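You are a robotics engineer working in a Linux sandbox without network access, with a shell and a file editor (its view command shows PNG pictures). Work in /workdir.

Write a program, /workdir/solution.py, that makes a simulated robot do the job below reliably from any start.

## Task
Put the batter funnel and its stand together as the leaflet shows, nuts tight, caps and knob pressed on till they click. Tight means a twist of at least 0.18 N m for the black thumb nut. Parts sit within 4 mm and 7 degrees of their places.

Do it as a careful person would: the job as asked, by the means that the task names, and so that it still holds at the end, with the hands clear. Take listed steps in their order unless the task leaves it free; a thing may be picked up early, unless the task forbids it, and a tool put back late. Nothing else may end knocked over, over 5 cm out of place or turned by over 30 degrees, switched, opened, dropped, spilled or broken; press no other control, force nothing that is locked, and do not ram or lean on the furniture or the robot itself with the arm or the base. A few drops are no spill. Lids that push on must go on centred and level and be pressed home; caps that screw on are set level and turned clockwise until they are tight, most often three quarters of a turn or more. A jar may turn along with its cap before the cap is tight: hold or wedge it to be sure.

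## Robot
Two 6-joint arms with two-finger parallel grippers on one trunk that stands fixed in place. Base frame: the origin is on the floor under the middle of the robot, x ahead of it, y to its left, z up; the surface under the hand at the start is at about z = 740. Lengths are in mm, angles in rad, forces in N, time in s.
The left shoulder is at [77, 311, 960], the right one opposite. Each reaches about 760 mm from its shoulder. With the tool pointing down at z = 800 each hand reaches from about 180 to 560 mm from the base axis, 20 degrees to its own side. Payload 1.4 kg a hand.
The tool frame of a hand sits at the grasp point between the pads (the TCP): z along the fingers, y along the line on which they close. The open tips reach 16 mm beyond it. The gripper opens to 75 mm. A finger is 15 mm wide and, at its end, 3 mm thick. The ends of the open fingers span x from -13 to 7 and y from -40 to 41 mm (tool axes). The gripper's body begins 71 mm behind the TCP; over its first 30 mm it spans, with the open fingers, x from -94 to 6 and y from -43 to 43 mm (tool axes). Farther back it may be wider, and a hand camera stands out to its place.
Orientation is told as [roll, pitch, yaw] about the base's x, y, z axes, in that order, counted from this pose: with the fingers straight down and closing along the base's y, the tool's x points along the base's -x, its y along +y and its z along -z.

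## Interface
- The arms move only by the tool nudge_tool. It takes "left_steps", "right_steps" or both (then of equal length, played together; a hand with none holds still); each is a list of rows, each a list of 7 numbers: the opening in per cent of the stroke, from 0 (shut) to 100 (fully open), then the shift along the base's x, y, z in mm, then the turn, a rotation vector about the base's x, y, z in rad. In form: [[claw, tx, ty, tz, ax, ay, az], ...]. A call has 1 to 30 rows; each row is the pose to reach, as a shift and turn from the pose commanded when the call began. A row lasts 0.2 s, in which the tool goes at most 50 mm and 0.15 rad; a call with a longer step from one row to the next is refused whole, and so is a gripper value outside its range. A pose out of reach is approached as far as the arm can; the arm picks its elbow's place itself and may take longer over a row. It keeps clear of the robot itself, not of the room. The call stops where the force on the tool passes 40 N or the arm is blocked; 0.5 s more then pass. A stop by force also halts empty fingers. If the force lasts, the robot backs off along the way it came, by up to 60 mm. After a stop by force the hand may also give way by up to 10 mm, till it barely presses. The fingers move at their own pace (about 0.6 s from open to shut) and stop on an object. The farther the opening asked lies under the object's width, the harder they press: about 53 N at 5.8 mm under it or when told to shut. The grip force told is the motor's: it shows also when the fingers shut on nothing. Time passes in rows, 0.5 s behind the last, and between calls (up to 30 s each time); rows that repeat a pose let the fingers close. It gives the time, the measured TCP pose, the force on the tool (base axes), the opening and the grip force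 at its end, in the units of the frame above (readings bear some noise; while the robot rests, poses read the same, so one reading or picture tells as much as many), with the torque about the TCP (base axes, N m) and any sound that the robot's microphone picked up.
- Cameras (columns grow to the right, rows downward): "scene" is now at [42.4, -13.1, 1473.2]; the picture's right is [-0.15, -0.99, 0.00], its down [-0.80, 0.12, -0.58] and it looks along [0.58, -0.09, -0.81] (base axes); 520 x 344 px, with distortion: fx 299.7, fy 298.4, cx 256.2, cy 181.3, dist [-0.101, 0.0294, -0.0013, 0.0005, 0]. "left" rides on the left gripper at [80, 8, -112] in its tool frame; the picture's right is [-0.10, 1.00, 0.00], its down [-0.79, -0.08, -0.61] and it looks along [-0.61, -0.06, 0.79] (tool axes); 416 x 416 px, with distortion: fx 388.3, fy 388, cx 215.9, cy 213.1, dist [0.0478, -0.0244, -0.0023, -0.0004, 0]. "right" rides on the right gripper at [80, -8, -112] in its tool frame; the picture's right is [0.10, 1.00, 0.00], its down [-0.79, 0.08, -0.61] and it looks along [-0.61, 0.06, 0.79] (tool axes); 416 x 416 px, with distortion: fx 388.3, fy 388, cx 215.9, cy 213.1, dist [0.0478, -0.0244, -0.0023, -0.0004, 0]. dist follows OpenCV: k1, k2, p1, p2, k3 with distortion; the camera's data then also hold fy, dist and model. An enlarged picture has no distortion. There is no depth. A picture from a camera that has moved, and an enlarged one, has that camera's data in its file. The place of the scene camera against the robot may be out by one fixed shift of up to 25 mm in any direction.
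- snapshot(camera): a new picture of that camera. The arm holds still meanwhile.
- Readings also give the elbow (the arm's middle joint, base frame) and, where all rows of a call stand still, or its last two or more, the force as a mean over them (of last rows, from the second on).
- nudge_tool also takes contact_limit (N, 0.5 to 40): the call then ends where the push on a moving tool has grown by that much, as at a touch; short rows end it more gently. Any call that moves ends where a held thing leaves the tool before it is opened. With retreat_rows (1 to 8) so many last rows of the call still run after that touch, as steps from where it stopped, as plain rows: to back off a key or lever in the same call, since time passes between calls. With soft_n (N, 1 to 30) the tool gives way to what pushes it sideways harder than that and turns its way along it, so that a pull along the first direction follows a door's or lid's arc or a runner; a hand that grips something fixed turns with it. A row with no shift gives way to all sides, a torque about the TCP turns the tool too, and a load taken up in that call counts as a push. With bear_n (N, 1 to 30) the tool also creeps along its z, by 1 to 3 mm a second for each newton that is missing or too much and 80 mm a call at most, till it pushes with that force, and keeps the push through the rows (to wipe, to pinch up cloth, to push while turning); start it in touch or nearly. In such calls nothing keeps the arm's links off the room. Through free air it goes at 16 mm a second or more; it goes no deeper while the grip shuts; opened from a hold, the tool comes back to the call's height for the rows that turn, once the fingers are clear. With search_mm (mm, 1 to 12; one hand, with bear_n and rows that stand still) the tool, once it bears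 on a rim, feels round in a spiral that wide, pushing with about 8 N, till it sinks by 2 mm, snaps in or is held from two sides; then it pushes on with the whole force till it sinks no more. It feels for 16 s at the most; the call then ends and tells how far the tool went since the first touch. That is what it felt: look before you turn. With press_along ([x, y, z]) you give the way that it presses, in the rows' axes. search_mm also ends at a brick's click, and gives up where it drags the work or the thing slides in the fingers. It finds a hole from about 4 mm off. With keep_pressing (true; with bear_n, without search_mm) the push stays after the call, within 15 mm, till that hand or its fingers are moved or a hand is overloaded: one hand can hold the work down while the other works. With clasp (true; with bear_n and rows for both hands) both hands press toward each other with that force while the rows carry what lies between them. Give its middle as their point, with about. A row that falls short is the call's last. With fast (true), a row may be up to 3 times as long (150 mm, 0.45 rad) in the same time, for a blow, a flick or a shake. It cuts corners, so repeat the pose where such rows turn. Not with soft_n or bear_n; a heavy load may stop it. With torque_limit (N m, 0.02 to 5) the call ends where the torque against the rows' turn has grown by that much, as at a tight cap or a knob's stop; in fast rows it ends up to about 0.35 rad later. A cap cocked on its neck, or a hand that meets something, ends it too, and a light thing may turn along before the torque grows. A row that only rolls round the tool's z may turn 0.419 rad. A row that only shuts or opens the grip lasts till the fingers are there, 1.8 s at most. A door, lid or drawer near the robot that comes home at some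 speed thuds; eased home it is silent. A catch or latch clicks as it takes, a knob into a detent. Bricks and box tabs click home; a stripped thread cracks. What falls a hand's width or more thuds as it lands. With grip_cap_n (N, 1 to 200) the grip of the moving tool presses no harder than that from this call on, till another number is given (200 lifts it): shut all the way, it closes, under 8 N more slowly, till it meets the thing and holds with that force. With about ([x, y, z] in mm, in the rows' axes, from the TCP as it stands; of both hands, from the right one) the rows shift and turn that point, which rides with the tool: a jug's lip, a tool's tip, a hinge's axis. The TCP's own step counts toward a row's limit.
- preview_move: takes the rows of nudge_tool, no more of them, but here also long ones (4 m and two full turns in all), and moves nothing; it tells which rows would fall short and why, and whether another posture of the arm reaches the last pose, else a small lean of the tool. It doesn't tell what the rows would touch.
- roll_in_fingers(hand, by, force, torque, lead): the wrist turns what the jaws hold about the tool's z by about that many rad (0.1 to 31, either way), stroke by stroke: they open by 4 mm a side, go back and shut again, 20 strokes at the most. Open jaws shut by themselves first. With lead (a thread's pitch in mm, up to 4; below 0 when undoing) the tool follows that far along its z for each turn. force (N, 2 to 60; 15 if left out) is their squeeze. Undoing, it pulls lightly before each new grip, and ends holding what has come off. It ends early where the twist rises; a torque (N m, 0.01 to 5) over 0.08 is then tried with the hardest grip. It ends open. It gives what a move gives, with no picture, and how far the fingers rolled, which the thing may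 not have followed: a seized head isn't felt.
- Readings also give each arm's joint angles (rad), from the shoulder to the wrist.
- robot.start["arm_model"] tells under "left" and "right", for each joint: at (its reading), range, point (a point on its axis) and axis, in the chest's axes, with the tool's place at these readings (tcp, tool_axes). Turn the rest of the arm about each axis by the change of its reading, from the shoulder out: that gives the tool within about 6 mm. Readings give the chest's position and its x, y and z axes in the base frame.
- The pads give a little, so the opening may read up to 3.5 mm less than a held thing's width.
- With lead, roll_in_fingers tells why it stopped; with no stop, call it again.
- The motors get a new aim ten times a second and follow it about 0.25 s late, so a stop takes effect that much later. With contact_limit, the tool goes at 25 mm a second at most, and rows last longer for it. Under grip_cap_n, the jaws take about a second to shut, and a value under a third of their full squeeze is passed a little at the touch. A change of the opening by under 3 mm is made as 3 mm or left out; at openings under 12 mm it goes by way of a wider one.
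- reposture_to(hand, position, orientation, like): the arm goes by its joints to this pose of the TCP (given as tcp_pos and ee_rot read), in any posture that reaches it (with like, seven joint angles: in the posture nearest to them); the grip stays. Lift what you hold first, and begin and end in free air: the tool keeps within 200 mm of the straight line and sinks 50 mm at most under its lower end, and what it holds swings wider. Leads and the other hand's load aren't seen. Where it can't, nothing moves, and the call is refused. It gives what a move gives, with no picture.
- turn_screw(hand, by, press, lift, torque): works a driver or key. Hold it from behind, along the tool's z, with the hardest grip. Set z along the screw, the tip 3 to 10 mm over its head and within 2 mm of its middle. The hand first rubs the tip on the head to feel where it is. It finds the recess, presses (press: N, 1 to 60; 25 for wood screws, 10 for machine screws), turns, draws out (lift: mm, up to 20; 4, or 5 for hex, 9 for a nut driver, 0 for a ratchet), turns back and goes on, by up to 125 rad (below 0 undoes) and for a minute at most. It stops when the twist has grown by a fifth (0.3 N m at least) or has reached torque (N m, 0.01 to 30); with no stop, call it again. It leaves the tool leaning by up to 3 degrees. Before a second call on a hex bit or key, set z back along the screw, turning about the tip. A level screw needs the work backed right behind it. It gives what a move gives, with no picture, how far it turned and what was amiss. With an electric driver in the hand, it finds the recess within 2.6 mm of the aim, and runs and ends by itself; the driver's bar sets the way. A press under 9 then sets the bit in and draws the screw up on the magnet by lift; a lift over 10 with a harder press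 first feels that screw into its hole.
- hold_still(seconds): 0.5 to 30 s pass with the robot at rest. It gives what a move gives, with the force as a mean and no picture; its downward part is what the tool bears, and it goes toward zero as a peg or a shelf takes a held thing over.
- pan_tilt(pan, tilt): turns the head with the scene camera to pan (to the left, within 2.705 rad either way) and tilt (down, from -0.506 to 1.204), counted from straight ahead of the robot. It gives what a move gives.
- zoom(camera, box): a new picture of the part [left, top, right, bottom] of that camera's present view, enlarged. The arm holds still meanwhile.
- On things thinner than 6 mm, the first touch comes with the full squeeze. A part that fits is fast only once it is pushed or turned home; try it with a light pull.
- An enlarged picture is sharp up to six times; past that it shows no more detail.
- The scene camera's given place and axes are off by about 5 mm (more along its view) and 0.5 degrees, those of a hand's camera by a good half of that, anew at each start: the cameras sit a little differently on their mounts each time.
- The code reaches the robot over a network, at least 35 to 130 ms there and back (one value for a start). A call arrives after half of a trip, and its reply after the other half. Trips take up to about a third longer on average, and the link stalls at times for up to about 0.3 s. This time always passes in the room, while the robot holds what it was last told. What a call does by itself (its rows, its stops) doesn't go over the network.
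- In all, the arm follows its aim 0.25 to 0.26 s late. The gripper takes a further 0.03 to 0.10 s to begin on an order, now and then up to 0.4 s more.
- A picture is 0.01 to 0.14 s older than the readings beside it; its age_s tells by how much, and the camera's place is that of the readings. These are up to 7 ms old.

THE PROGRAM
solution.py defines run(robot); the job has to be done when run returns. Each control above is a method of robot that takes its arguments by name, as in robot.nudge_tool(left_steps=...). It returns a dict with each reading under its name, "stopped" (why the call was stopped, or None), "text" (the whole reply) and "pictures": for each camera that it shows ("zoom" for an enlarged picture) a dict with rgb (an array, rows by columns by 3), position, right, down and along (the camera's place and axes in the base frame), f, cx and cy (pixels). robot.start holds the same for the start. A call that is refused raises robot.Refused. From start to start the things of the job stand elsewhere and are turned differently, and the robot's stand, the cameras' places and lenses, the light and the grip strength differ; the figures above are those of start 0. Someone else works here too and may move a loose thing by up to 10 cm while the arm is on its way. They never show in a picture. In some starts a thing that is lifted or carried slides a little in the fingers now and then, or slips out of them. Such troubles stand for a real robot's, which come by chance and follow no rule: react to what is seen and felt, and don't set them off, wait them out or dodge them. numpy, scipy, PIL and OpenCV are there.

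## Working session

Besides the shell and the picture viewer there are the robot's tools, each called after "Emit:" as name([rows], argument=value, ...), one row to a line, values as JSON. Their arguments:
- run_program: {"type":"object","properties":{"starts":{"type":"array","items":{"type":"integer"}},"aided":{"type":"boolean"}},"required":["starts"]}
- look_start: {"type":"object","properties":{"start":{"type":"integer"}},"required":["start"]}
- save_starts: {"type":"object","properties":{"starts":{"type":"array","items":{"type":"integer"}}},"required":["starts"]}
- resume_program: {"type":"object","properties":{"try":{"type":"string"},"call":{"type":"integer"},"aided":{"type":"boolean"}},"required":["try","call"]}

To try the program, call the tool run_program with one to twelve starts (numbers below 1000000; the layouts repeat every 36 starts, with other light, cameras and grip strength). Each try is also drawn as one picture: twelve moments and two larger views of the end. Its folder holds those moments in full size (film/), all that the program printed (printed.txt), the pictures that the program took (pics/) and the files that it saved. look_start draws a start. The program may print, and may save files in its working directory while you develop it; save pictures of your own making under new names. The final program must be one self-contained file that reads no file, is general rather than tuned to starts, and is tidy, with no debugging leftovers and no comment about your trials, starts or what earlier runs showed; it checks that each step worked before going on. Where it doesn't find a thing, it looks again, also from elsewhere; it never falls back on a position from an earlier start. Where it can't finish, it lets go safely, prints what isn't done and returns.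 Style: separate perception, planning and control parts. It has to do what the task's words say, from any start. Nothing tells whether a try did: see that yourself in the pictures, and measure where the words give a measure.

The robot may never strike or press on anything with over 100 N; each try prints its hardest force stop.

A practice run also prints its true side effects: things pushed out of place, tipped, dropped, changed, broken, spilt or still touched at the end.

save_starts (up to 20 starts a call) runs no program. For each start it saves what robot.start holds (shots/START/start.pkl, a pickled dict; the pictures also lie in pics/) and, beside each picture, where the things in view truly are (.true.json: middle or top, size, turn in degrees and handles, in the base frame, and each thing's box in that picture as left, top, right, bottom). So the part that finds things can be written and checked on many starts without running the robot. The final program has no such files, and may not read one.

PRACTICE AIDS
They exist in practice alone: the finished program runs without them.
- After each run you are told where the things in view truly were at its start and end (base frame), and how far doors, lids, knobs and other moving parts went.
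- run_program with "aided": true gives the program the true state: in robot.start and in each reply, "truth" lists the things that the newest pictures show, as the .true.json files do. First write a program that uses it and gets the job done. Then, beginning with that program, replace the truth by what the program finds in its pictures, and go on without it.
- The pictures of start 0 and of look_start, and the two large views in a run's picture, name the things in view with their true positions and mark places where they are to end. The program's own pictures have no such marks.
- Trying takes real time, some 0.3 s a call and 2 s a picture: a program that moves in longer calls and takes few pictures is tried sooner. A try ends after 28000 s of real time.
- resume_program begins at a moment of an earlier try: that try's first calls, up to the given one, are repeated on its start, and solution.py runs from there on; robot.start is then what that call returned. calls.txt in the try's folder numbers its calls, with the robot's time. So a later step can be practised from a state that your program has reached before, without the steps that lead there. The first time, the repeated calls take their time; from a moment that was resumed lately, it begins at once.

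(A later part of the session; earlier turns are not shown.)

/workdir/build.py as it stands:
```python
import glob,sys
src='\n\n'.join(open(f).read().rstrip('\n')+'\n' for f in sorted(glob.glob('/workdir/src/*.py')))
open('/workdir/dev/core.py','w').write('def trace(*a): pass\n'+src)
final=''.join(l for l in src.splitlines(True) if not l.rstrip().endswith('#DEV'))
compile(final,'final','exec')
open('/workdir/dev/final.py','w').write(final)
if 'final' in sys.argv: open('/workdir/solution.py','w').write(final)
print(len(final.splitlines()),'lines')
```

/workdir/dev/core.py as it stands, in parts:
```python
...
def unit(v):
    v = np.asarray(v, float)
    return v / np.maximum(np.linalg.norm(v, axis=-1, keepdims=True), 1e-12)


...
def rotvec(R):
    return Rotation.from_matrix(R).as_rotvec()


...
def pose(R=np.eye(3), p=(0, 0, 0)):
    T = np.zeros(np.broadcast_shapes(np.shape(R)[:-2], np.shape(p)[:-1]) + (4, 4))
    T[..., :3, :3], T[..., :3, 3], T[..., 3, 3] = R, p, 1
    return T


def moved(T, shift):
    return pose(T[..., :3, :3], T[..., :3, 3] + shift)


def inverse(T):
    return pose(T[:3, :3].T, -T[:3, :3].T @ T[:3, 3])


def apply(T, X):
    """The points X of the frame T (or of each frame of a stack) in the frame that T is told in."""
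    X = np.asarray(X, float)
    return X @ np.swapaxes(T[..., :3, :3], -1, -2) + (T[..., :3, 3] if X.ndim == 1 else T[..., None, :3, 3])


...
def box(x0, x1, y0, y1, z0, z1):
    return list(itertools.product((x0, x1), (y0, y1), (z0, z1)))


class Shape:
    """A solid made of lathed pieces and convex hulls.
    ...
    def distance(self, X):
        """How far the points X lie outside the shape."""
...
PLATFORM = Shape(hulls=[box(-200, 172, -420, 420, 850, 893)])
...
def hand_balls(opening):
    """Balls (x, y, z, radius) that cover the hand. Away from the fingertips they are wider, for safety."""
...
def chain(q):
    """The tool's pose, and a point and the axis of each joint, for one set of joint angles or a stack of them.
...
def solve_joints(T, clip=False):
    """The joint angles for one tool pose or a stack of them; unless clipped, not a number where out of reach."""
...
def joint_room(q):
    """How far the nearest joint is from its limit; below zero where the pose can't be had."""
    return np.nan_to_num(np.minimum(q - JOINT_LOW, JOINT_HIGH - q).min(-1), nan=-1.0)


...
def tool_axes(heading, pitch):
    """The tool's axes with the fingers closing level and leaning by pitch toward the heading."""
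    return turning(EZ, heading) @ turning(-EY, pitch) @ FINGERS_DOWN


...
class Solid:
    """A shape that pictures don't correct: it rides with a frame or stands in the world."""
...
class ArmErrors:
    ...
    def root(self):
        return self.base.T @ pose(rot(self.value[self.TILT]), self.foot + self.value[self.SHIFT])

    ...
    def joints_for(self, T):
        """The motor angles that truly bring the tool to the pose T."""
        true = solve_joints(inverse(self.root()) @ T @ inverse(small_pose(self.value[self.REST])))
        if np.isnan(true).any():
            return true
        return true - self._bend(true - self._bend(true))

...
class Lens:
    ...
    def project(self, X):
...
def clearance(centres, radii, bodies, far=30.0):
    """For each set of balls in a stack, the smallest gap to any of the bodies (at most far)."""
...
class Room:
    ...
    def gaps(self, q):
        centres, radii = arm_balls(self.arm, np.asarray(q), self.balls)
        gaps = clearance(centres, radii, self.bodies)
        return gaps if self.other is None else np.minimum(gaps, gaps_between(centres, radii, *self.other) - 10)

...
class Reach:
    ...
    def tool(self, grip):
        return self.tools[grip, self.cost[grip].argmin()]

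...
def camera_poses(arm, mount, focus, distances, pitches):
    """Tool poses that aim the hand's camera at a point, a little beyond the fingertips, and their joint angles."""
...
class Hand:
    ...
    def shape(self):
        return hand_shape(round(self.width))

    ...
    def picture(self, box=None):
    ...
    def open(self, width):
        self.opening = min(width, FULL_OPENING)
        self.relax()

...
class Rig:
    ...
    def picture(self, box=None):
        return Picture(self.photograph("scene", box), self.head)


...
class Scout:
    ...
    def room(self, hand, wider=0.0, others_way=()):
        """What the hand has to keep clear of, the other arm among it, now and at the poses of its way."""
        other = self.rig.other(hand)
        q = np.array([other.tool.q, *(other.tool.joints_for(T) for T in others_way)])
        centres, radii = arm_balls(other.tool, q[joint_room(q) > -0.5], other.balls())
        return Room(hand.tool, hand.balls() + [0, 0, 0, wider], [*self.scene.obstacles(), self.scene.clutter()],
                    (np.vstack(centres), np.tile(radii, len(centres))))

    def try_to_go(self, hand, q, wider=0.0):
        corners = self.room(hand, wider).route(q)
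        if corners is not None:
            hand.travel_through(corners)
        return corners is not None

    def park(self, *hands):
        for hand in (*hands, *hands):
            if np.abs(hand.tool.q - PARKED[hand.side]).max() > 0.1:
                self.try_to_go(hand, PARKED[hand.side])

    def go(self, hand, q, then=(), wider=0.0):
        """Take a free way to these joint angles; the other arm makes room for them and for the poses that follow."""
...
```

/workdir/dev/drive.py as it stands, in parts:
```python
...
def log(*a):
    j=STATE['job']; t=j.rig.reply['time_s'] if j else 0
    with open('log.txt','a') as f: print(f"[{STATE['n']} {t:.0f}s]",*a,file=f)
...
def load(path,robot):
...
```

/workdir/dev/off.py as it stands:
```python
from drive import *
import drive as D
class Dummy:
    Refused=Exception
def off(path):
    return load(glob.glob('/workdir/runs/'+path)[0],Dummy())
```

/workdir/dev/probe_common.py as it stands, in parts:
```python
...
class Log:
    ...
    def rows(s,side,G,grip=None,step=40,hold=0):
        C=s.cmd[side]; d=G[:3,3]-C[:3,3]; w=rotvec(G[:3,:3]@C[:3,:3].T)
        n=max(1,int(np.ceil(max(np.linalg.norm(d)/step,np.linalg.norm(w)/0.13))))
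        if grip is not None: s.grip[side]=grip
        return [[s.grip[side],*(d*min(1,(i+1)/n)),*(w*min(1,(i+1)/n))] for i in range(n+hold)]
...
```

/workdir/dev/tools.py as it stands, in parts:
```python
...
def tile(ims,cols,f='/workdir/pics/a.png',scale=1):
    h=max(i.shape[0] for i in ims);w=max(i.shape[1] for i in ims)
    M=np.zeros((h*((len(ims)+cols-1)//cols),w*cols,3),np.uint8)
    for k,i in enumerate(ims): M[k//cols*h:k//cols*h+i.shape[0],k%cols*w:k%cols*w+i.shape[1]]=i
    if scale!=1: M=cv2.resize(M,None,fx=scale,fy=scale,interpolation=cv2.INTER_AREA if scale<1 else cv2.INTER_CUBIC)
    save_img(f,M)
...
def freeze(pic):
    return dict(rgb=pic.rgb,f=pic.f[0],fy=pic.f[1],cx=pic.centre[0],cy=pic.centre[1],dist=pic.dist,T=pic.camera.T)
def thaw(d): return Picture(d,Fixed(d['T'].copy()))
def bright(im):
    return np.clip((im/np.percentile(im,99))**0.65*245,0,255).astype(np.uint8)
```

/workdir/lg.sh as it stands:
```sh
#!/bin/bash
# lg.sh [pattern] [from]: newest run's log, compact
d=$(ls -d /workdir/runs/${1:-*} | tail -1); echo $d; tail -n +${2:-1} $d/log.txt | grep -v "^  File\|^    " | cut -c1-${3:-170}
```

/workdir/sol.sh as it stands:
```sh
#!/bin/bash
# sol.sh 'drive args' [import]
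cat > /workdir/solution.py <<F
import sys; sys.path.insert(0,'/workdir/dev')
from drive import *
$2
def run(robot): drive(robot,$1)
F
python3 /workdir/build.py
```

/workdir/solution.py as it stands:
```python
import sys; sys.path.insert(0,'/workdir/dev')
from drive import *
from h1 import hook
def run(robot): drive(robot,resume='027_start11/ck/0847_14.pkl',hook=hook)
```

View /workdir/pics/a.png

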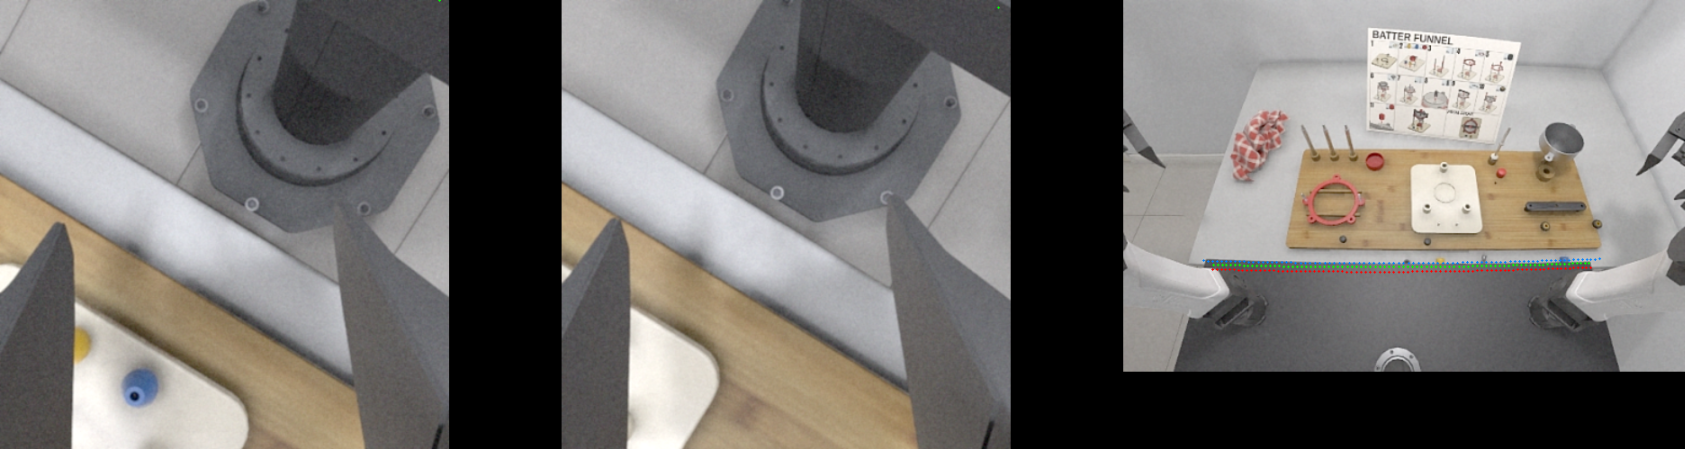

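```bash
cd /workdir/dev && cat > t26.py <<'E'
from off import *
job=off('026_start11/ck/0679_10.pkl'); B=job.rig.base.T; ims=[]
import glob
out=[]
for f in sorted(glob.glob('/workdir/runs/02[2-7]_start11/looks/*.fit')+glob.glob('/workdir/runs/021_start15/looks/*.fit')):
    d=pickle.load(open(f,'rb'))[0]
    Bk=B if 'start11' in f else off('021_start15/ck/*_0.pkl').rig.base.T
    d=dict(d,rgb=cv2.imdecode(d['rgb'],1)); pic=thaw(d)
    X=apply(Bk,np.array([(160,y,830) for y in np.arange(-420,421,10.)]))
    loc=apply(inverse(pic.T),X); X=X[(loc[:,2]>30)&(np.abs(loc[:,:2]).max(1)<loc[:,2]*1.0)]
    if len(X):
        u=pic.project(X); n=((u>10)&(u<np.array(pic.rgb.shape[1::-1])-10)).all(1).sum()
        if n>5: out.append((f,n,apply(inverse(Bk),pic.T[:3,3]),pic.f[0]))
for o in out[:60]: print(*o)
E
python3 t26.py; python3 -c "
import cv2;a=cv2.imread('/workdir/runs/021_start15/film/06_63s.png');print(a.shape)"
```

```text
/workdir/runs/025_start11/looks/210.fit 9 [ 426.7   81.4 1017.3] 388.3
/workdir/runs/025_start11/looks/212.fit 9 [ 424.    79.2 1011.5] 388.3
/workdir/runs/025_start11/looks/214.fit 8 [423.9  80.1 988.3] 388.3
/workdir/runs/025_start11/looks/216.fit 11 [ 424.3   89.7 1051.8] 388.3
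(400, 640, 3)
```

View /workdir/runs/021_start15/film/06_63s.png

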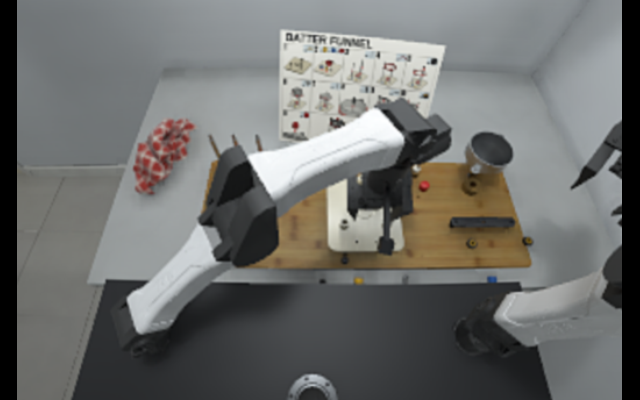

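```bash
cd /workdir && cat src/c_kinematics.py && ls runs/021_start15/ck && cat dev/h1.py | head -30 && sed -n 95,170p src/d_belief.py
```

```text
# ======================================================================================
# Model of an arm: yaw, shoulder, elbow, wrist pitch, wrist lean, roll
# ======================================================================================

SHOULDER_OUT, UPPER_ARM, FOREARM, WRIST_DROP = 20.0, 264.0, (245.0, 60.0), 74.0
WRIST_TO_TCP = np.array([-44.0, 0.0, -166.3])
FINGERS_DOWN = np.diag([-1.0, 1.0, -1.0])
JOINT_LOW = np.array([-2.0, -1.535, 0.42, -1.535, -1.535, -2.059])
JOINT_HIGH = np.array([2.0, 2.059, 3.054, 1.535, 1.535, 2.059])


def chain(q):
    """The tool's pose, and a point and the axis of each joint, for one set of joint angles or a stack of them.

    They are told about the point where the yaw axis is at the shoulder's height.
    """
    yaw = turning(EZ, q[..., 0])
    upper = yaw @ turning(EY, q[..., 1])
    lower = upper @ turning(EY, q[..., 2])
    pitched = lower @ turning(EY, q[..., 3] - np.pi)
    hand = pitched @ turning(EX, q[..., 4]) @ turning(EZ, q[..., 5])
    shoulder = SHOULDER_OUT * yaw[..., 0]
    elbow = shoulder + UPPER_ARM * upper[..., 2]
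    wrist = elbow + FOREARM[0] * lower[..., 2] - FOREARM[1] * lower[..., 0]
    knuckle = wrist - WRIST_DROP * pitched[..., 2]
    points = np.stack([0 * shoulder, shoulder, elbow, wrist, knuckle, knuckle], -2)
    axes = np.stack([yaw[..., 2], yaw[..., 1], yaw[..., 1], yaw[..., 1], pitched[..., 0], hand[..., 2]], -2)
    return pose(hand @ FINGERS_DOWN, knuckle + hand @ WRIST_TO_TCP), points, axes


def solve_joints(T, clip=False):
    """The joint angles for one tool pose or a stack of them; unless clipped, not a number where out of reach."""
    hand = T[..., :3, :3] @ FINGERS_DOWN
    knuckle = T[..., :3, 3] - hand @ WRIST_TO_TCP
    yaw = np.arctan2(knuckle[..., 1], knuckle[..., 0])
    c, s = np.cos(yaw)[..., None], np.sin(yaw)[..., None]
    out, across = c * hand[..., 0, :] + s * hand[..., 1, :], c * hand[..., 1, :] - s * hand[..., 0, :]
    pitch = np.arctan2(out[..., 2], hand[..., 2, 2])
    r = np.hypot(knuckle[..., 0], knuckle[..., 1]) + WRIST_DROP * np.sin(pitch) - SHOULDER_OUT
    z = knuckle[..., 2] + WRIST_DROP * np.cos(pitch)
    forearm = np.hypot(*FOREARM)
    cosine = (r * r + z * z - UPPER_ARM ** 2 - forearm ** 2) / (2 * UPPER_ARM * forearm)
    bend = np.arccos(np.where(np.abs(cosine) <= 1, cosine, np.sign(cosine) if clip else np.nan))
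    shoulder = np.arctan2(r, z) - np.arctan2(forearm * np.sin(bend), UPPER_ARM + forearm * np.cos(bend))
    elbow = bend + np.arctan2(FOREARM[1], FOREARM[0])
    return np.stack([yaw, shoulder, elbow, pitch + np.pi - shoulder - elbow,
                     -np.arcsin(np.clip(across[..., 2], -1, 1)), np.arctan2(across[..., 0], across[..., 1])], -1)


def travel(a, b):
    """The length of the tool's way between two sets of joint angles at its fastest, 1 rad counting as 335 mm."""
    T = chain(np.linspace(a, b, 7))[0]
    turns = np.arccos(np.clip(((T[1:, :3, :3] * T[:-1, :3, :3]).sum((1, 2)) - 1) / 2, -1, 1))
    return 6 * max(np.linalg.norm(np.diff(T[:, :3, 3], axis=0), axis=1).max(), 335 * turns.max())


def joint_room(q):
    """How far the nearest joint is from its limit; below zero where the pose can't be had."""
    return np.nan_to_num(np.minimum(q - JOINT_LOW, JOINT_HIGH - q).min(-1), nan=-1.0)


def jacobian(q, at):
    """The shift of a point (told in the tool's frame) and the tool's turn for a turn of each joint."""
    T, points, axes = chain(q)
    return np.c_[np.cross(axes, apply(T, at) - points), axes].T


def weight_torques(q):
    """What the arm's own weight asks of each joint (N m)."""
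    T, points, axes = chain(q)
    masses = [(1.2, points[1:3].mean(0), 1), (1.0, points[2:4].mean(0), 2), (0.45, points[3], 2),
              (0.4, points[4], 3), (0.7, apply(T, [-40, 0, -90]), 5)]
    total = np.zeros(6)
    for mass, centre, last in masses:
        arm = centre - points[:last + 1]
        total[:last + 1] += mass * 9.81e-3 * (arm[:, 0] * axes[:last + 1, 1] - arm[:, 1] * axes[:last + 1, 0])
    return total


def tool_axes(heading, pitch):
    """The tool's axes with the fingers closing level and leaning by pitch toward the heading."""
    return turning(EZ, heading) @ turning(-EY, pitch) @ FINGERS_DOWN
0084_0.pkl
from drive import *
def truth(job):
    job.rig.picture(); return [(x['centre'],x.get('tilt')) for x in STATE['last_truth'] if 'knob' in x['name'] or 'rod' in x['name']]
def hook(job):
    place=PLACES[-1]; job.rig.clicked=False
    hand=job.fetch(place); part=hand.load; eyes=job.bring(hand,place); job.insert(hand,place,eyes)
    q=hand.tool.q; pt=apply(part.value,part.shape.middle); log('pose',hand.T[:3,2]*100,pt)
    for F in (0,10,16,20,24,28,32):
        p=q+hand.give_for(-F*EZ,pt,q); st=hand.play([p,p,p],expected='blocked')
        part.loosen(part.slip(hand,2)); hand.tool.forget(.5,4); job.scene.sway(place,1.); job.sight(eyes,part,place,part.slip(hand,4))
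        log('F',F,st,job.rig.clicked,job.rig.reply[hand.side+'_wrist_force'],'in hand',apply(part.value,part.shape.middle),'err',job.scene.error(part,place)[:3],'tilt',part.T[:2,2]*57,truth(job))
        if job.rig.clicked or st: break
    hand.play([q]); job.let_go(hand); log('F end',truth(job))


class ArmErrors:
    """Where the tool truly is for given motor angles.

    The errors are a shift and a tilt of the arm's foot, the joints' offsets, their give under the arm's
    weight, and a small rest that is renewed as the arm travels.
    """

    SHIFT, TILT, OFFSET, SAG, REST = slice(0, 3), slice(3, 6), slice(6, 12), slice(12, 18), slice(18, 24)
    REST_SPREAD = spread(0.5, 0.0015)

    def __init__(self, belief, base, foot, q):
        self.belief, self.base, self.foot, self.q = belief, base, foot, q
        self.value = np.zeros(24)
        sigma = np.r_[[12.0] * 3, [0.002] * 3, 0.012, 0.015, 0.02, 0.06, 0.04, 0.05,
                      0, 0.002, 0.002, 0.01, 0.01, 0, np.sqrt(np.diag(self.REST_SPREAD))]
        self.at = belief.enlist(self, np.diag(sigma ** 2))
        self._memo = (None, None, None, None)

    @staticmethod
    def changed(value, change):
        return value + change

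    def root(self):
        return self.base.T @ pose(rot(self.value[self.TILT]), self.foot + self.value[self.SHIFT])

    def _bend(self, q):
        return self.value[self.OFFSET] + self.value[self.SAG] * weight_torques(q)

    def pose_at(self, q):
        return self.root() @ chain(q + self._bend(q))[0] @ small_pose(self.value[self.REST])

    def joints_for(self, T):
        """The motor angles that truly bring the tool to the pose T."""
        true = solve_joints(inverse(self.root()) @ T @ inverse(small_pose(self.value[self.REST])))
        if np.isnan(true).any():
            return true
        return true - self._bend(true - self._bend(true))

    def rough_joints_for(self, poses):
        """As joints_for, but for a stack of poses and with the sag as it is now."""
        return solve_joints(inverse(self.root()) @ poses) - self._bend(self.q)

    def rough_chain(self, q):
        """The chain in the world for a stack of motor angles, with the sag as it is now."""
        root = self.root()
        T, points, axes = chain(q + self._bend(self.q))
        return root @ T, apply(root, points), axes @ root[:3, :3].T

    @property
    def T(self):
        key = (self.value, self.q, self.base.value)
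        if any(a is not b for a, b in zip(key, self._memo)):
            self._memo = (*key, self.pose_at(self.q))
        return self._memo[3]

    def sensitivity(self):
        root = self.root()
        _, points, axes = chain(self.q + self._bend(self.q))
        joints = adjoint(root) @ np.c_[np.cross(points, axes), axes].T
        M = self.base.sensitivity()
        M[:, self.at] = np.c_[adjoint(root), joints, joints * weight_torques(self.q), adjoint(self.T)]
        return M

    def read(self, q):
        """Take new motor angles; the farther the arm has gone, the less is known of the rest."""
        self.forget(np.exp(-np.linalg.norm(q - self.q) / 0.8))
        self.q = q

    def forget(self, keep, scale=1.0):
        at = slice(self.at.start + self.REST.start, self.at.stop)
        rows = np.zeros((6, len(self.belief.P)))
        rows[:, at] = keep * np.eye(6)
        self.belief.redefine(at, rows, (1 - keep ** 2) * scale ** 2 * self.REST_SPREAD)
        self.value = np.r_[self.value[:self.REST.start], keep * self.value[self.REST]]
```

```bash
cd /workdir && cat > dev/h2.py <<'E'
from drive import *
def hook(job):
    hand=job.rig.hands[1]; B=job.rig.base.T; job.park(*job.rig.hands)
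    focus=apply(B,[160,-120,850.])
    tools,q=camera_poses(hand.tool,hand.camera.value,focus,(200,260,330),np.arange(-1.2,1.3,.2))
    ok=job.room(hand,10).gaps(q)>22; tools,q=tools[ok],q[ok]
    eyes=apply(inverse(B),apply(tools,hand.camera.value[:3,3])); el=np.arctan2(eyes[:,2]-850,eyes[:,0]-160)
    pics=[]
    for want in np.linspace(el.min(),1.6,6):
        k=np.argsort(np.abs(el-want)+.02*np.abs(q[:,4:]).sum(1))
        for i in k[:4]:
            if job.try_to_go(hand,q[i],8.):
                pic=hand.picture(); pic.T=pic.camera.T; pics.append(freeze(pic)); log('view',eyes[i],el[i]*57); break
    pickle.dump((pics,B,[inverse(B)@h.tool.root() for h in job.rig.hands]),open('views.pkl','wb'))
    job.park(hand)
    goal=hand.tool.joints_for(B@pose(tool_axes(0,0),[280,-104,900])); job.go(hand,goal)
    start=moved(chain(hand.aim)[0],hand.foot)
    for heading,pitch in ((0,0),(0,-.3),(0,-.6),(0,.3),(1.57,0),(1.57,.5),(2.3,.5),(2.8,.5)):
        for x in (230,200,180,160,140):
            T=pose(tool_axes(heading,pitch),[x,-104,755]); rows=[]
            if not joint_room(solve_joints(moved(T,-hand.foot)))>0: log(heading,pitch,x,'joints'); continue
            for G in (moved(T,[60,0,120]),moved(T,[30,0,0]),T):
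                rows.append([50,*(G[:3,3]-start[:3,3]),*rotvec(G[:3,:3]@start[:3,:3].T)])
            try: r=job.rig.robot.r.preview_move(right_steps=np.array(rows).tolist())['text']
            except Exception as e: r=str(e)
            b=hand_balls(36); g=clearance(apply(T,b[:,:3])[None],b[:,3],[Solid(PLATFORM)],far=100)
            log(heading,pitch,x,g,r.replace('\n',' | ')[:330])
E
./sol.sh "resume='021_start15/ck/0084_0.pkl',hook=h2.hook" "import h2"
```

```text
2706 lines
```

Emit:
resume_program(try="021_start15", call=84)

```text
start 15: the program ran to its end; ended at 133 s after 54 calls; force stops 0; side effects: none; picture: runs/032_start15/film.png
truly, at the start (base frame, mm): stand leg middle [510.0, 255.0, 828.0], turned -90.0 degrees; stand leg middle [510.0, 197.0, 828.0], turned -90.0 degrees; stand leg middle [510.0, 139.0, 828.0], turned -90.0 degrees; drip cup middle [490.0, 72.0, 763.0], turned 17.0 degrees; narrow nozzle middle [190.0, -440.0, 749.0], turned 48.0 degrees; wide nozzle middle [190.0, -108.0, 749.0], turned -99.0 degrees; carrier ring middle [363.0, 180.0, 785.0], turned -90.0 degrees; steel batter funnel middle [500.0, -452.0, 815.0], turned -42.0 degrees; valve rod middle [500.0, -285.0, 832.0], turned -90.0 degrees; valve spring middle [196.0, -222.0, 746.0], turned 71.0 degrees; valve bridge middle [340.0, -440.0, 765.0], turned -90.0 degrees; leg cap middle [243.0, -76.0, 759.0], turned 83.0 degrees; leg cap middle [248.0, 145.0, 759.0], turned -39.0 degrees; black thumb nut middle [285.0, -402.0, 759.0], turned -84.0 degrees; black thumb nut middle [291.0, -558.0, 759.0], turned -64.0 degrees; valve knob middle [454.0, -304.0, 763.0], turned 133.0 degrees
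truly, at the end (base frame, mm): stand leg middle [510.0, 255.0, 828.0], turned -90.0 degrees; stand leg middle [510.0, 197.0, 828.0], turned -90.0 degrees; stand leg middle [510.0, 139.0, 828.0], turned -90.0 degrees; drip cup middle [490.0, 72.0, 763.0], turned 17.0 degrees; narrow nozzle middle [190.0, -440.0, 749.0], turned 48.0 degrees; wide nozzle middle [190.0, -108.0, 749.0], turned -99.0 degrees; carrier ring middle [363.0, 180.0, 785.0], turned -90.0 degrees; valve rod middle [500.0, -285.0, 832.0], turned -90.0 degrees; valve spring middle [196.0, -222.0, 746.0], turned 71.0 degrees; valve bridge middle [340.0, -440.0, 765.0], turned -90.0 degrees; leg cap middle [243.0, -76.0, 759.0], turned 83.0 degrees; leg cap middle [248.0, 145.0, 759.0], turned -39.0 degrees; black thumb nut middle [285.0, -402.0, 759.0], turned -84.0 degrees; valve knob middle [454.0, -304.0, 763.0], turned 133.0 degrees; enamel foot plate middle [373.0, -130.0, 771.0], turned -90.0 degrees; bamboo parts board middle [385.0, -130.0, 758.0], turned -90.0 degrees
```

```bash
cd /workdir && ./lg.sh 032* 1 300 | head -60; cd dev; cat > t27.py <<'E'
from tools import *
pics,B,roots=pickle.load(open('/workdir/runs/032_start15/views.pkl','rb')); print([r[:3,3] for r in roots])
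ims=[]
for d in pics:
    pic=thaw(d); im=np.ascontiguousarray(bright(pic.rgb)); im=cv2.resize(im,None,fx=1.2,fy=1.2)
    for (x,z),c in (((160,850),(0,255,0)),((160,893),(0,128,255))):
        X=apply(B,np.array([(x,y,z) for y in np.arange(-420,421,6.)]))
        loc=apply(inverse(pic.T),X); X=X[(loc[:,2]>30)&(np.abs(loc[:,:2]).max(1)<loc[:,2]*1.0)]
        if len(X):
            for u in pic.project(X)*1.2: cv2.circle(im,(int(u[0]),int(u[1])),1,c,-1)
    ims.append(im)
tile(ims,3,scale=.9)
E
python3 t27.py
```

```text
/workdir/runs/032_start15
[87 114s] view [ 294.4 -220.5 1048.6] 55.63609933442185
[89 116s] view [ 278.3 -160.3 1078. ] 62.24341750321532
[91 118s] view [ 232.2 -221.9 1078.1] 72.06504211695906
[93 120s] view [ 209.8 -280.  1048.8] 75.5551281149969
[95 122s] view [ 183.2 -193.4 1098.4] 84.23573024007638
[97 123s] view [ 158.6 -244.6 1078.2] 89.87482828943543
[99 131s] 0 0 230 [-45] right hand would fall short: row 3 (row 3: the arm would meet the robot's body; short by 10.0 mm and 0.0 rad; another posture of the arm reaches the last pose)
[99 131s] 0 0 200 [-45] right hand would fall short: row 3 (row 3: the arm would meet the robot's body; short by 9.0 mm and 0.0 rad; another posture of the arm reaches the last pose)
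[99 131s] 0 0 180 [-45] right hand would fall short: row 3 (row 3: the arm would meet the robot's body; short by 7.0 mm and 0.0 rad; another posture of the arm reaches the last pose)
[99 131s] 0 0 160 [-45] right hand would fall short: row 3 (row 3: the arm would meet the robot's body; short by 14.0 mm and 0.0 rad; no clear posture reaches the last pose from here; it does with the tool turned by [0.0, 0.262, 0.0] rad about the base axes)
[99 131s] 0 0 140 [-45] right hand would fall short: row 3 (row 3: the arm would meet the robot's body; short by 29.0 mm and 0.0 rad; no clear posture reaches the last pose from here)
[99 131s] 0 -0.3 230 [-14] every row is in reach
[99 131s] 0 -0.3 200 [-24] every row is in reach
[99 131s] 0 -0.3 180 [-24] every row is in reach
[99 131s] 0 -0.3 160 [-24] every row is in reach
[99 131s] 0 -0.3 140 [-25] right hand would fall short: row 3 (row 3: the arm would meet the robot's body; short by 16.0 mm and 0.0 rad; no clear posture reaches the last pose from here; it does with the tool turned by [0.0, 0.524, 0.0] rad about the base axes)
[99 131s] 0 -0.6 230 [28] every row is in reach
[99 131s] 0 -0.6 200 [-1] every row is in reach
[99 131s] 0 -0.6 180 [-17] every row is in reach
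[99 131s] 0 -0.6 160 [-17] every row is in reach
[99 131s] 0 -0.6 140 [-18] right hand would fall short: row 3 (row 3: the arm would meet the robot's body; short by 4.0 mm and 0.0 rad; no clear posture reaches the last pose from here; it does with the tool turned by [-0.157, 0.192, 0.105] rad about the base axes)
[99 131s] 0 0.3 230 [-22] right hand would fall short: row 2, 3 (row 2: the arm would meet the robot's body; short by 33.0 mm and 0.0 rad; no clear posture reaches the last pose from here; it does with the tool turned by [0.0, 0.524, 0.0] rad about the base axes)
[99 131s] 0 0.3 200 [-28] right hand would fall short: row 2, 3 (row 2: the arm would meet the robot's body; short by 33.0 mm and 0.0 rad; no clear posture reaches the last pose from here; it does with the tool turned by [0.0, 0.524, 0.0] rad about the base axes)
[99 131s] 0 0.3 180 [-33] right hand would fall short: row 2, 3 (row 2: the arm would meet the robot's body; short by 33.0 mm and 0.0 rad; no clear posture reaches the last pose from here; it does with the tool turned by [0.0, 0.524, 0.0] rad about the base axes)
[99 131s] 0 0.3 160 [-40] right hand would fall short: row 2, 3 (row 2: the arm would meet the robot's body; short by 33.0 mm and 0.0 rad; no clear posture reaches the last pose from here; it does with the tool turned by [0.0, 0.524, 0.0] rad about the base axes)
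[99 131s] 0 0.3 140 [-57] right hand would fall short: row 2, 3 (row 2: the arm would meet the robot's body; short by 57.0 mm and 0.0 rad; no clear posture reaches the last pose from here)
[99 131s] 1.57 0 230 [8] every row is in reach
[99 131s] 1.57 0 200 [-9] right hand would fall short: row 3 (row 3: the arm would meet the robot's body; short by 26.0 mm and 0.0 rad; no clear posture reaches the last pose from here; it does with the tool turned by [0.0, 0.524, 0.0] rad about the base axes)
[99 131s] 1.57 0 180 [-29] right hand would fall short: row 2, 3 (row 2: the arm would meet the robot's body; short by 54.0 mm and 0.0 rad; no clear posture reaches the last pose from here)
[99 131s] 1.57 0 160 [-49] right hand would fall short: row 2, 3 (row 2: the arm would meet the robot's body; short by 84.0 mm and 0.0 rad; no clear posture reaches the last pose from here)
[99 131s] 1.57 0 140 [-53] right hand would fall short: row 2, 3 (row 2: the arm would meet the robot's body; short by 123.0 mm and 0.0 rad; no clear posture reaches the last pose from here)
[99 131s] 1.57 0.5 230 [7] every row is in reach
[99 131s] 1.57 0.5 200 [-21] right hand would fall short: row 3 (row 3: the arm would meet the robot's body; short by 26.0 mm and 0.0 rad; no clear posture reaches the last pose from here; it does with the tool turned by [0.0, 0.454, 0.262] rad about the base axes)
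[99 131s] 1.57 0.5 180 [-32] right hand would fall short: row 2, 3 (row 2: the arm would meet the robot's body; short by 59.0 mm and 0.0 rad; no clear posture reaches the last pose from here)
[99 131s] 1.57 0.5 160 [-50] right hand would fall short: row 2, 3 (row 2: the arm would meet the robot's body; short by 89.0 mm and 0.0 rad; no clear posture reaches the last pose from here)
[99 131s] 1.57 0.5 140 [-58] right hand would fall short: row 2, 3 (row 2: the arm would meet the robot's body; short by 124.0 mm and 0.017 rad; no clear posture reaches the last pose from here)
[99 131s] 2.3 0.5 230 [-9] right hand would fall short: row 3 (row 3: the arm would meet the robot's body; short by 14.0 mm and 0.0 rad; no clear posture reaches the last pose from here; it does with the tool turned by [-0.157, 0.175, 0.122] rad about the base axes)
[99 131s] 2.3 0.5 200 [-32] right hand would fall short: row 2, 3 (row 2: the arm would meet the robot's body; short by 25.0 mm and 0.0 rad; no clear posture reaches the last pose from here)
[99 131s] 2.3 0.5 180 [-32] right hand would fall short: row 2, 3 (row 2: the arm would meet the robot's body; short by 49.0 mm and 0.0 rad; no clear posture reaches the last pose from here)
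[99 131s] 2.3 0.5 160 [-40] right hand would fall short: row 2, 3 (row 2: the arm would meet the robot's body; short by 81.0 mm and 0.0 rad; no clear posture reaches the last pose from here)
[99 131s] 2.3 0.5 140 [-58] right hand would fall short: row 2, 3 (row 2: the arm would meet the robot's body; short by 119.0 mm and 0.0 rad; no clear posture reaches the last pose from here)
[99 131s] 2.8 0.5 230 joints
[99 131s] 2.8 0.5 200 [-32] right hand would fall short: row 1, 2, 3 (row 1: joint 6 at its end (1 is at the shoulder); short by 2.0 mm and 0.157 rad; no clear posture reaches the last pose from here)
[99 131s] 2.8 0.5 180 [-34] right hand would fall short: row 1, 2, 3 (row 1: joint 6 at its end (1 is at the shoulder); short by 2.0 mm and 0.122 rad; no clear posture reaches the last pose from here)
[99 131s] 2.8 0.5 160 [-36] right hand would fall short: row 1, 2, 3 (row 1: joint 6 at its end (1 is at the shoulder); short by 1.0 mm and 0.07 rad; no clear posture reaches the last pose from here)
[99 131s] 2.8 0.5 140 [-56] right hand would fall short: row 2, 3 (row 2: the arm would meet the robot's body; short by 92.0 mm and 0.0 rad; no clear posture reaches the last pose from here)
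[array([ 68.5, 304.6, 957.9]), array([  57.2, -294.5,  963.9])]
```

View /workdir/pics/a.png

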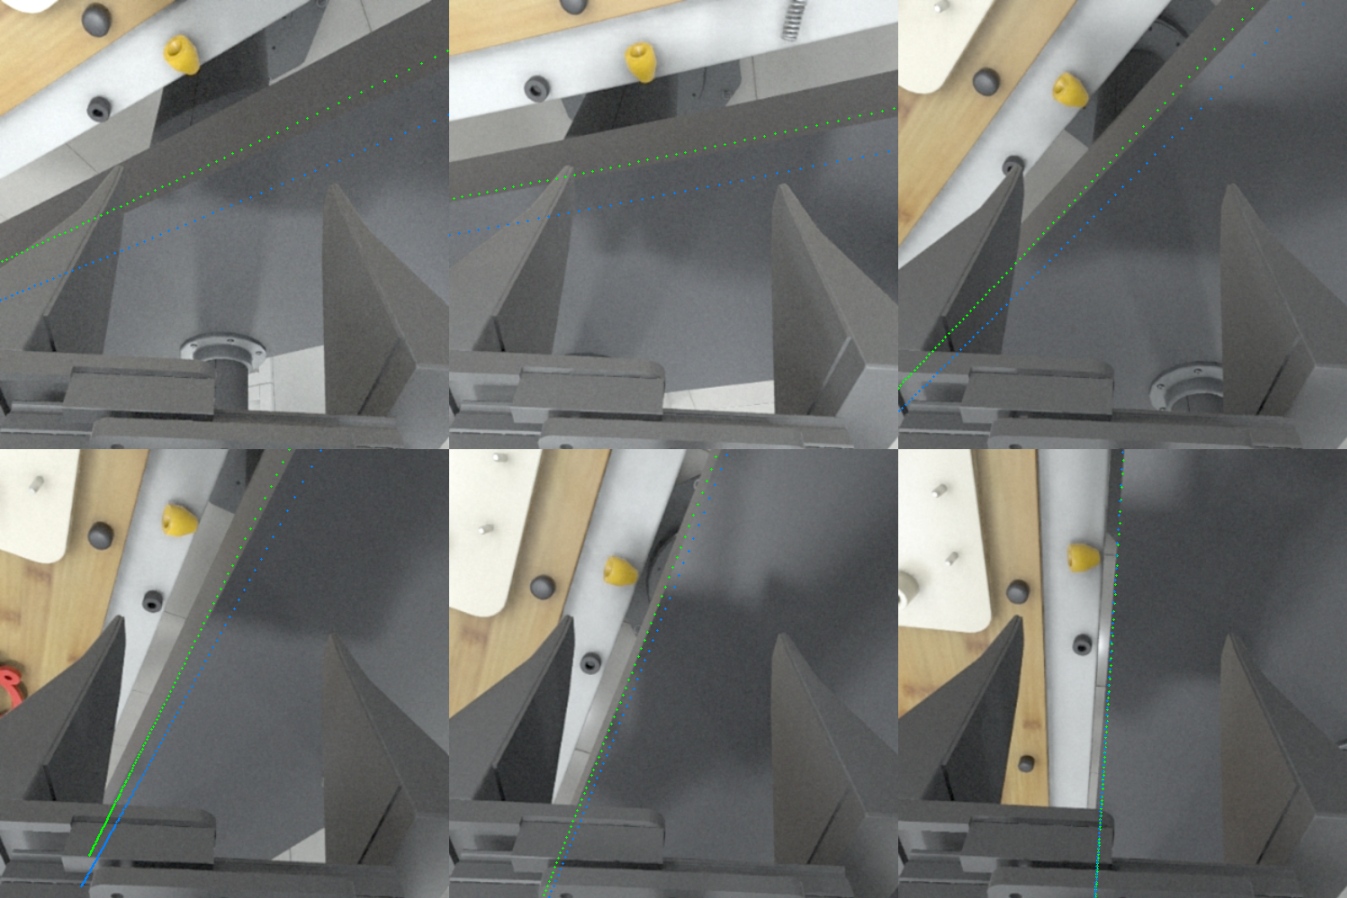

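```bash
cd /workdir && cat > dev/h2.py <<'E'
from drive import *
import re
def hook(job):
    hand=job.rig.hands[1]; B=job.rig.base.T; job.park(*job.rig.hands)
    goal=hand.tool.joints_for(B@pose(tool_axes(0,0),[320,-204,930])); job.go(hand,goal)
    start=moved(chain(hand.aim)[0],hand.foot); rng=np.random.default_rng(0); out=[]
    P=Solid(Shape(hulls=[box(-200,160,-420,420,800,858)]))
    while len(out)<260:
        heading,pitch=rng.uniform(-np.pi,np.pi),rng.uniform(-1.1,1.1); op=rng.choice([30,36,40,75])
        T=pose(tool_axes(heading,pitch),[rng.uniform(150,280),rng.uniform(-520,0),rng.uniform(745,790)]); d=unit([1,0,rng.choice([0,1,5])])
        q=solve_joints(moved(T,-hand.foot))
        if not joint_room(q)>0.05: continue
        b=hand_balls(op); gap=lambda T: clearance(apply(T,b[:,:3])[None],b[:,3],[P],far=100)[0]
        if not -25<gap(T)<10: continue
        far=[moved(T,s*d) for s in (60,90,120) if gap(moved(T,s*d))>35 and joint_room(solve_joints(moved(T,s*d-hand.foot)))>0.02]
        if not far: continue
        rows=[[op/.75,*(G[:3,3]-start[:3,3]),*rotvec(G[:3,:3]@start[:3,:3].T)] for G in (moved(far[0],[30,0,100]),far[0],T)]
        try: r=job.rig.robot.r.preview_move(right_steps=np.array(rows).tolist())['text']
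        except Exception as e: r=str(e)
        out.append((T,d,op,r))
    pickle.dump(out,open('prev.pkl','wb'))
E
./sol.sh "resume='021_start15/ck/0084_0.pkl',hook=h2.hook" "import h2"
```

```text
2706 lines
```

Emit:
resume_program(try="021_start15", call=84)

```text
start 15: the program ran to its end; ended at 124 s after 262 calls; force stops 0; side effects: none; picture: runs/033_start15/film.png
truly, at the start (base frame, mm): stand leg middle [510.0, 255.0, 828.0], turned -90.0 degrees; stand leg middle [510.0, 197.0, 828.0], turned -90.0 degrees; stand leg middle [510.0, 139.0, 828.0], turned -90.0 degrees; drip cup middle [490.0, 72.0, 763.0], turned 17.0 degrees; narrow nozzle middle [190.0, -440.0, 749.0], turned 48.0 degrees; wide nozzle middle [190.0, -108.0, 749.0], turned -99.0 degrees; carrier ring middle [363.0, 180.0, 785.0], turned -90.0 degrees; steel batter funnel middle [500.0, -452.0, 815.0], turned -42.0 degrees; valve rod middle [500.0, -285.0, 832.0], turned -90.0 degrees; valve spring middle [196.0, -222.0, 746.0], turned 71.0 degrees; valve bridge middle [340.0, -440.0, 765.0], turned -90.0 degrees; leg cap middle [243.0, -76.0, 759.0], turned 83.0 degrees; leg cap middle [248.0, 145.0, 759.0], turned -39.0 degrees; black thumb nut middle [285.0, -402.0, 759.0], turned -84.0 degrees; black thumb nut middle [291.0, -558.0, 759.0], turned -64.0 degrees; valve knob middle [454.0, -304.0, 763.0], turned 133.0 degrees
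truly, at the end (base frame, mm): stand leg middle [510.0, 255.0, 828.0], turned -90.0 degrees; stand leg middle [510.0, 197.0, 828.0], turned -90.0 degrees; stand leg middle [510.0, 139.0, 828.0], turned -90.0 degrees; drip cup middle [490.0, 72.0, 763.0], turned 17.0 degrees; narrow nozzle middle [190.0, -440.0, 749.0], turned 48.0 degrees; wide nozzle middle [190.0, -108.0, 749.0], turned -99.0 degrees; carrier ring middle [363.0, 180.0, 785.0], turned -90.0 degrees; steel batter funnel middle [500.0, -452.0, 815.0], turned -42.0 degrees; valve rod middle [500.0, -285.0, 832.0], turned -90.0 degrees; valve spring middle [196.0, -222.0, 746.0], turned 71.0 degrees; valve bridge middle [340.0, -440.0, 765.0], turned -90.0 degrees; leg cap middle [243.0, -76.0, 759.0], turned 83.0 degrees; leg cap middle [248.0, 145.0, 759.0], turned -39.0 degrees; black thumb nut middle [285.0, -402.0, 759.0], turned -84.0 degrees; black thumb nut middle [291.0, -558.0, 759.0], turned -64.0 degrees; valve knob middle [454.0, -304.0, 763.0], turned 133.0 degrees
```

```bash
cd /workdir/dev && cat > t28.py <<'E'
from tools import *
import re
out=pickle.load(open('/workdir/runs/033_start15/prev.pkl','rb'))
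P=Shape(hulls=[box(-200,160,-420,420,800,858)]); foot=np.array([60,-300,960.])
res=[];okg=[]
for T,d,op,r in out:
    b=hand_balls(op)
    def gap(T):
        g=P.distance(apply(T,b[:,:3]))-b[:,3]; k=g.argmin(); return g[k],b[k],apply(T,b[k,:3])
    if 'every row' in r: okg.append(gap(T)); continue
    m=re.search(r"short: row 3 \(row 3: the arm would meet the robot's body; short by ([\d.]+) mm and 0.0 rad",r)
    if m: res.append(gap(moved(T,float(m[1])*d))+(op,))
print(len(res),len(okg))
import collections
G=collections.defaultdict(list)
for g,b,w,op in res: G[tuple(np.r_[b[0],abs(b[1]),b[2:]].round().astype(int).tolist())].append((round(g),'top' if w[0]<160+w[2]-858 else 'front'))
for k,v in sorted(G.items()): print(k,sorted(v))
print(np.sort([g for g,b,w in okg]).round())
E
python3 t28.py
```

```text
184 64
(-83, 33, -81, 17) [(5, 'front'), (6, 'front'), (7, 'front'), (10, 'front'), (10, 'front'), (11, 'front'), (11, 'top'), (12, 'front'), (14, 'front'), (15, 'front'), (15, 'front'), (15, 'front'), (16, 'front'), (16, 'front'), (16, 'front'), (17, 'front'), (18, 'front'), (19, 'front'), (19, 'front'), (19, 'front'), (20, 'front'), (20, 'front'), (21, 'front'), (21, 'front'), (21, 'front'), (22, 'front')]
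(-82, 28, -60, 16) [(6, 'front'), (9, 'front')]
(-82, 30, -60, 16) [(-6, 'top'), (12, 'front')]
(-82, 32, -60, 16) [(2, 'top'), (3, 'front'), (5, 'front'), (10, 'front'), (16, 'front')]
(-82, 50, -60, 16) [(-8, 'top'), (-6, 'front'), (-6, 'top'), (-6, 'top'), (-1, 'front'), (-1, 'front'), (1, 'front'), (1, 'front'), (2, 'front'), (3, 'front'), (3, 'front'), (4, 'front'), (6, 'front')]
(-63, 33, -81, 17) [(10, 'front'), (14, 'front'), (15, 'front'), (15, 'front')]
(-62, 50, -60, 16) [(-2, 'front'), (2, 'front')]
(-55, 25, -44, 13) [(0, 'front'), (14, 'front')]
(-44, 0, -172, 38) [(-7, 'top'), (-1, 'front'), (0, 'front')]
(-44, 28, -60, 16) [(12, 'front')]
(-44, 33, -81, 17) [(18, 'front')]
(-44, 50, -60, 16) [(1, 'front')]
(-42, 28, -44, 13) [(12, 'front')]
(-42, 47, -44, 13) [(2, 'front')]
(-24, 32, -60, 16) [(12, 'front')]
(-24, 33, -81, 17) [(10, 'front'), (13, 'front')]
(-24, 50, -60, 16) [(3, 'front')]
(-6, 28, -60, 16) [(13, 'front')]
(-6, 30, -60, 16) [(14, 'front'), (15, 'top'), (17, 'front')]
(-6, 32, -60, 16) [(0, 'front'), (11, 'front')]
(-6, 50, -60, 16) [(2, 'front'), (2, 'front'), (3, 'front'), (3, 'front'), (4, 'front'), (4, 'front'), (4, 'front'), (5, 'front'), (5, 'front'), (5, 'front'), (6, 'front'), (11, 'front')]
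(-4, 33, -81, 17) [(2, 'front'), (6, 'front'), (6, 'front'), (12, 'front'), (12, 'front'), (13, 'front'), (14, 'front'), (15, 'front'), (15, 'front'), (15, 'top'), (16, 'front'), (16, 'front'), (16, 'front'), (17, 'front'), (17, 'front'), (17, 'front'), (17, 'front'), (18, 'front'), (18, 'front'), (18, 'front'), (18, 'front'), (19, 'front'), (19, 'front'), (19, 'front'), (19, 'front'), (20, 'front'), (20, 'front'), (20, 'front'), (21, 'front'), (21, 'front'), (26, 'front')]
(-3, 25, -44, 13) [(21, 'front')]
(-3, 28, -44, 13) [(6, 'front')]
(-3, 30, -44, 13) [(11, 'front'), (12, 'front'), (18, 'front')]
(-3, 47, -44, 13) [(2, 'front'), (4, 'front'), (5, 'front'), (6, 'front')]
(0, 22, -31, 9) [(14, 'top')]
(0, 25, -31, 9) [(18, 'front')]
(0, 27, -31, 9) [(16, 'front')]
(2, 25, -20, 6) [(7, 'front')]
(4, 18, -3, 3) [(6, 'front')]
(4, 21, -3, 3) [(21, 'front')]
(4, 41, -3, 3) [(6, 'front'), (6, 'front')]
(5, 17, 10, 2) [(6, 'front')]
(5, 20, 4, 2) [(17, 'front'), (17, 'front')]
(5, 20, 14, 2) [(12, 'front'), (19, 'front')]
(5, 22, 14, 2) [(9, 'front')]
(5, 39, 10, 2) [(4, 'front')]
(86, 0, -119, 26) [(-14, 'front'), (-14, 'top'), (-13, 'top'), (-13, 'top'), (-13, 'top'), (-12, 'front'), (-12, 'front'), (-11, 'top'), (-11, 'top'), (-11, 'top'), (-11, 'top'), (-11, 'top'), (-10, 'front'), (-9, 'front'), (-9, 'front'), (-9, 'front'), (-8, 'front'), (-8, 'top'), (-7, 'front'), (-7, 'top'), (-5, 'front'), (-5, 'front'), (-5, 'front'), (-5, 'front'), (-4, 'front'), (-4, 'front'), (-2, 'front'), (-1, 'front'), (0, 'front'), (1, 'front'), (1, 'top'), (3, 'front'), (3, 'front'), (4, 'front'), (5, 'top'), (8, 'front'), (8, 'top'), (8, 'top'), (8, 'top'), (9, 'front'), (11, 'front'), (14, 'top'), (17, 'front')]
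[-18. -17. -15. -14. -14. -14. -13. -11. -10. -10.  -9.  -9.  -8.  -7.  -6.  -5.  -5.  -4.  -4.  -3.  -2.  -2.  -2.  -2.  -2.  -1.  -0.   0.   0.   1.   1.   2.   2.   2.   3.   3.   3.   3.   3.
   4.   4.   5.   5.   5.   6.   6.   6.   6.   7.   7.   7.   7.   7.   8.   8.   9.   9.   9.   9.   9.   9.  10.  10.  10.]
```

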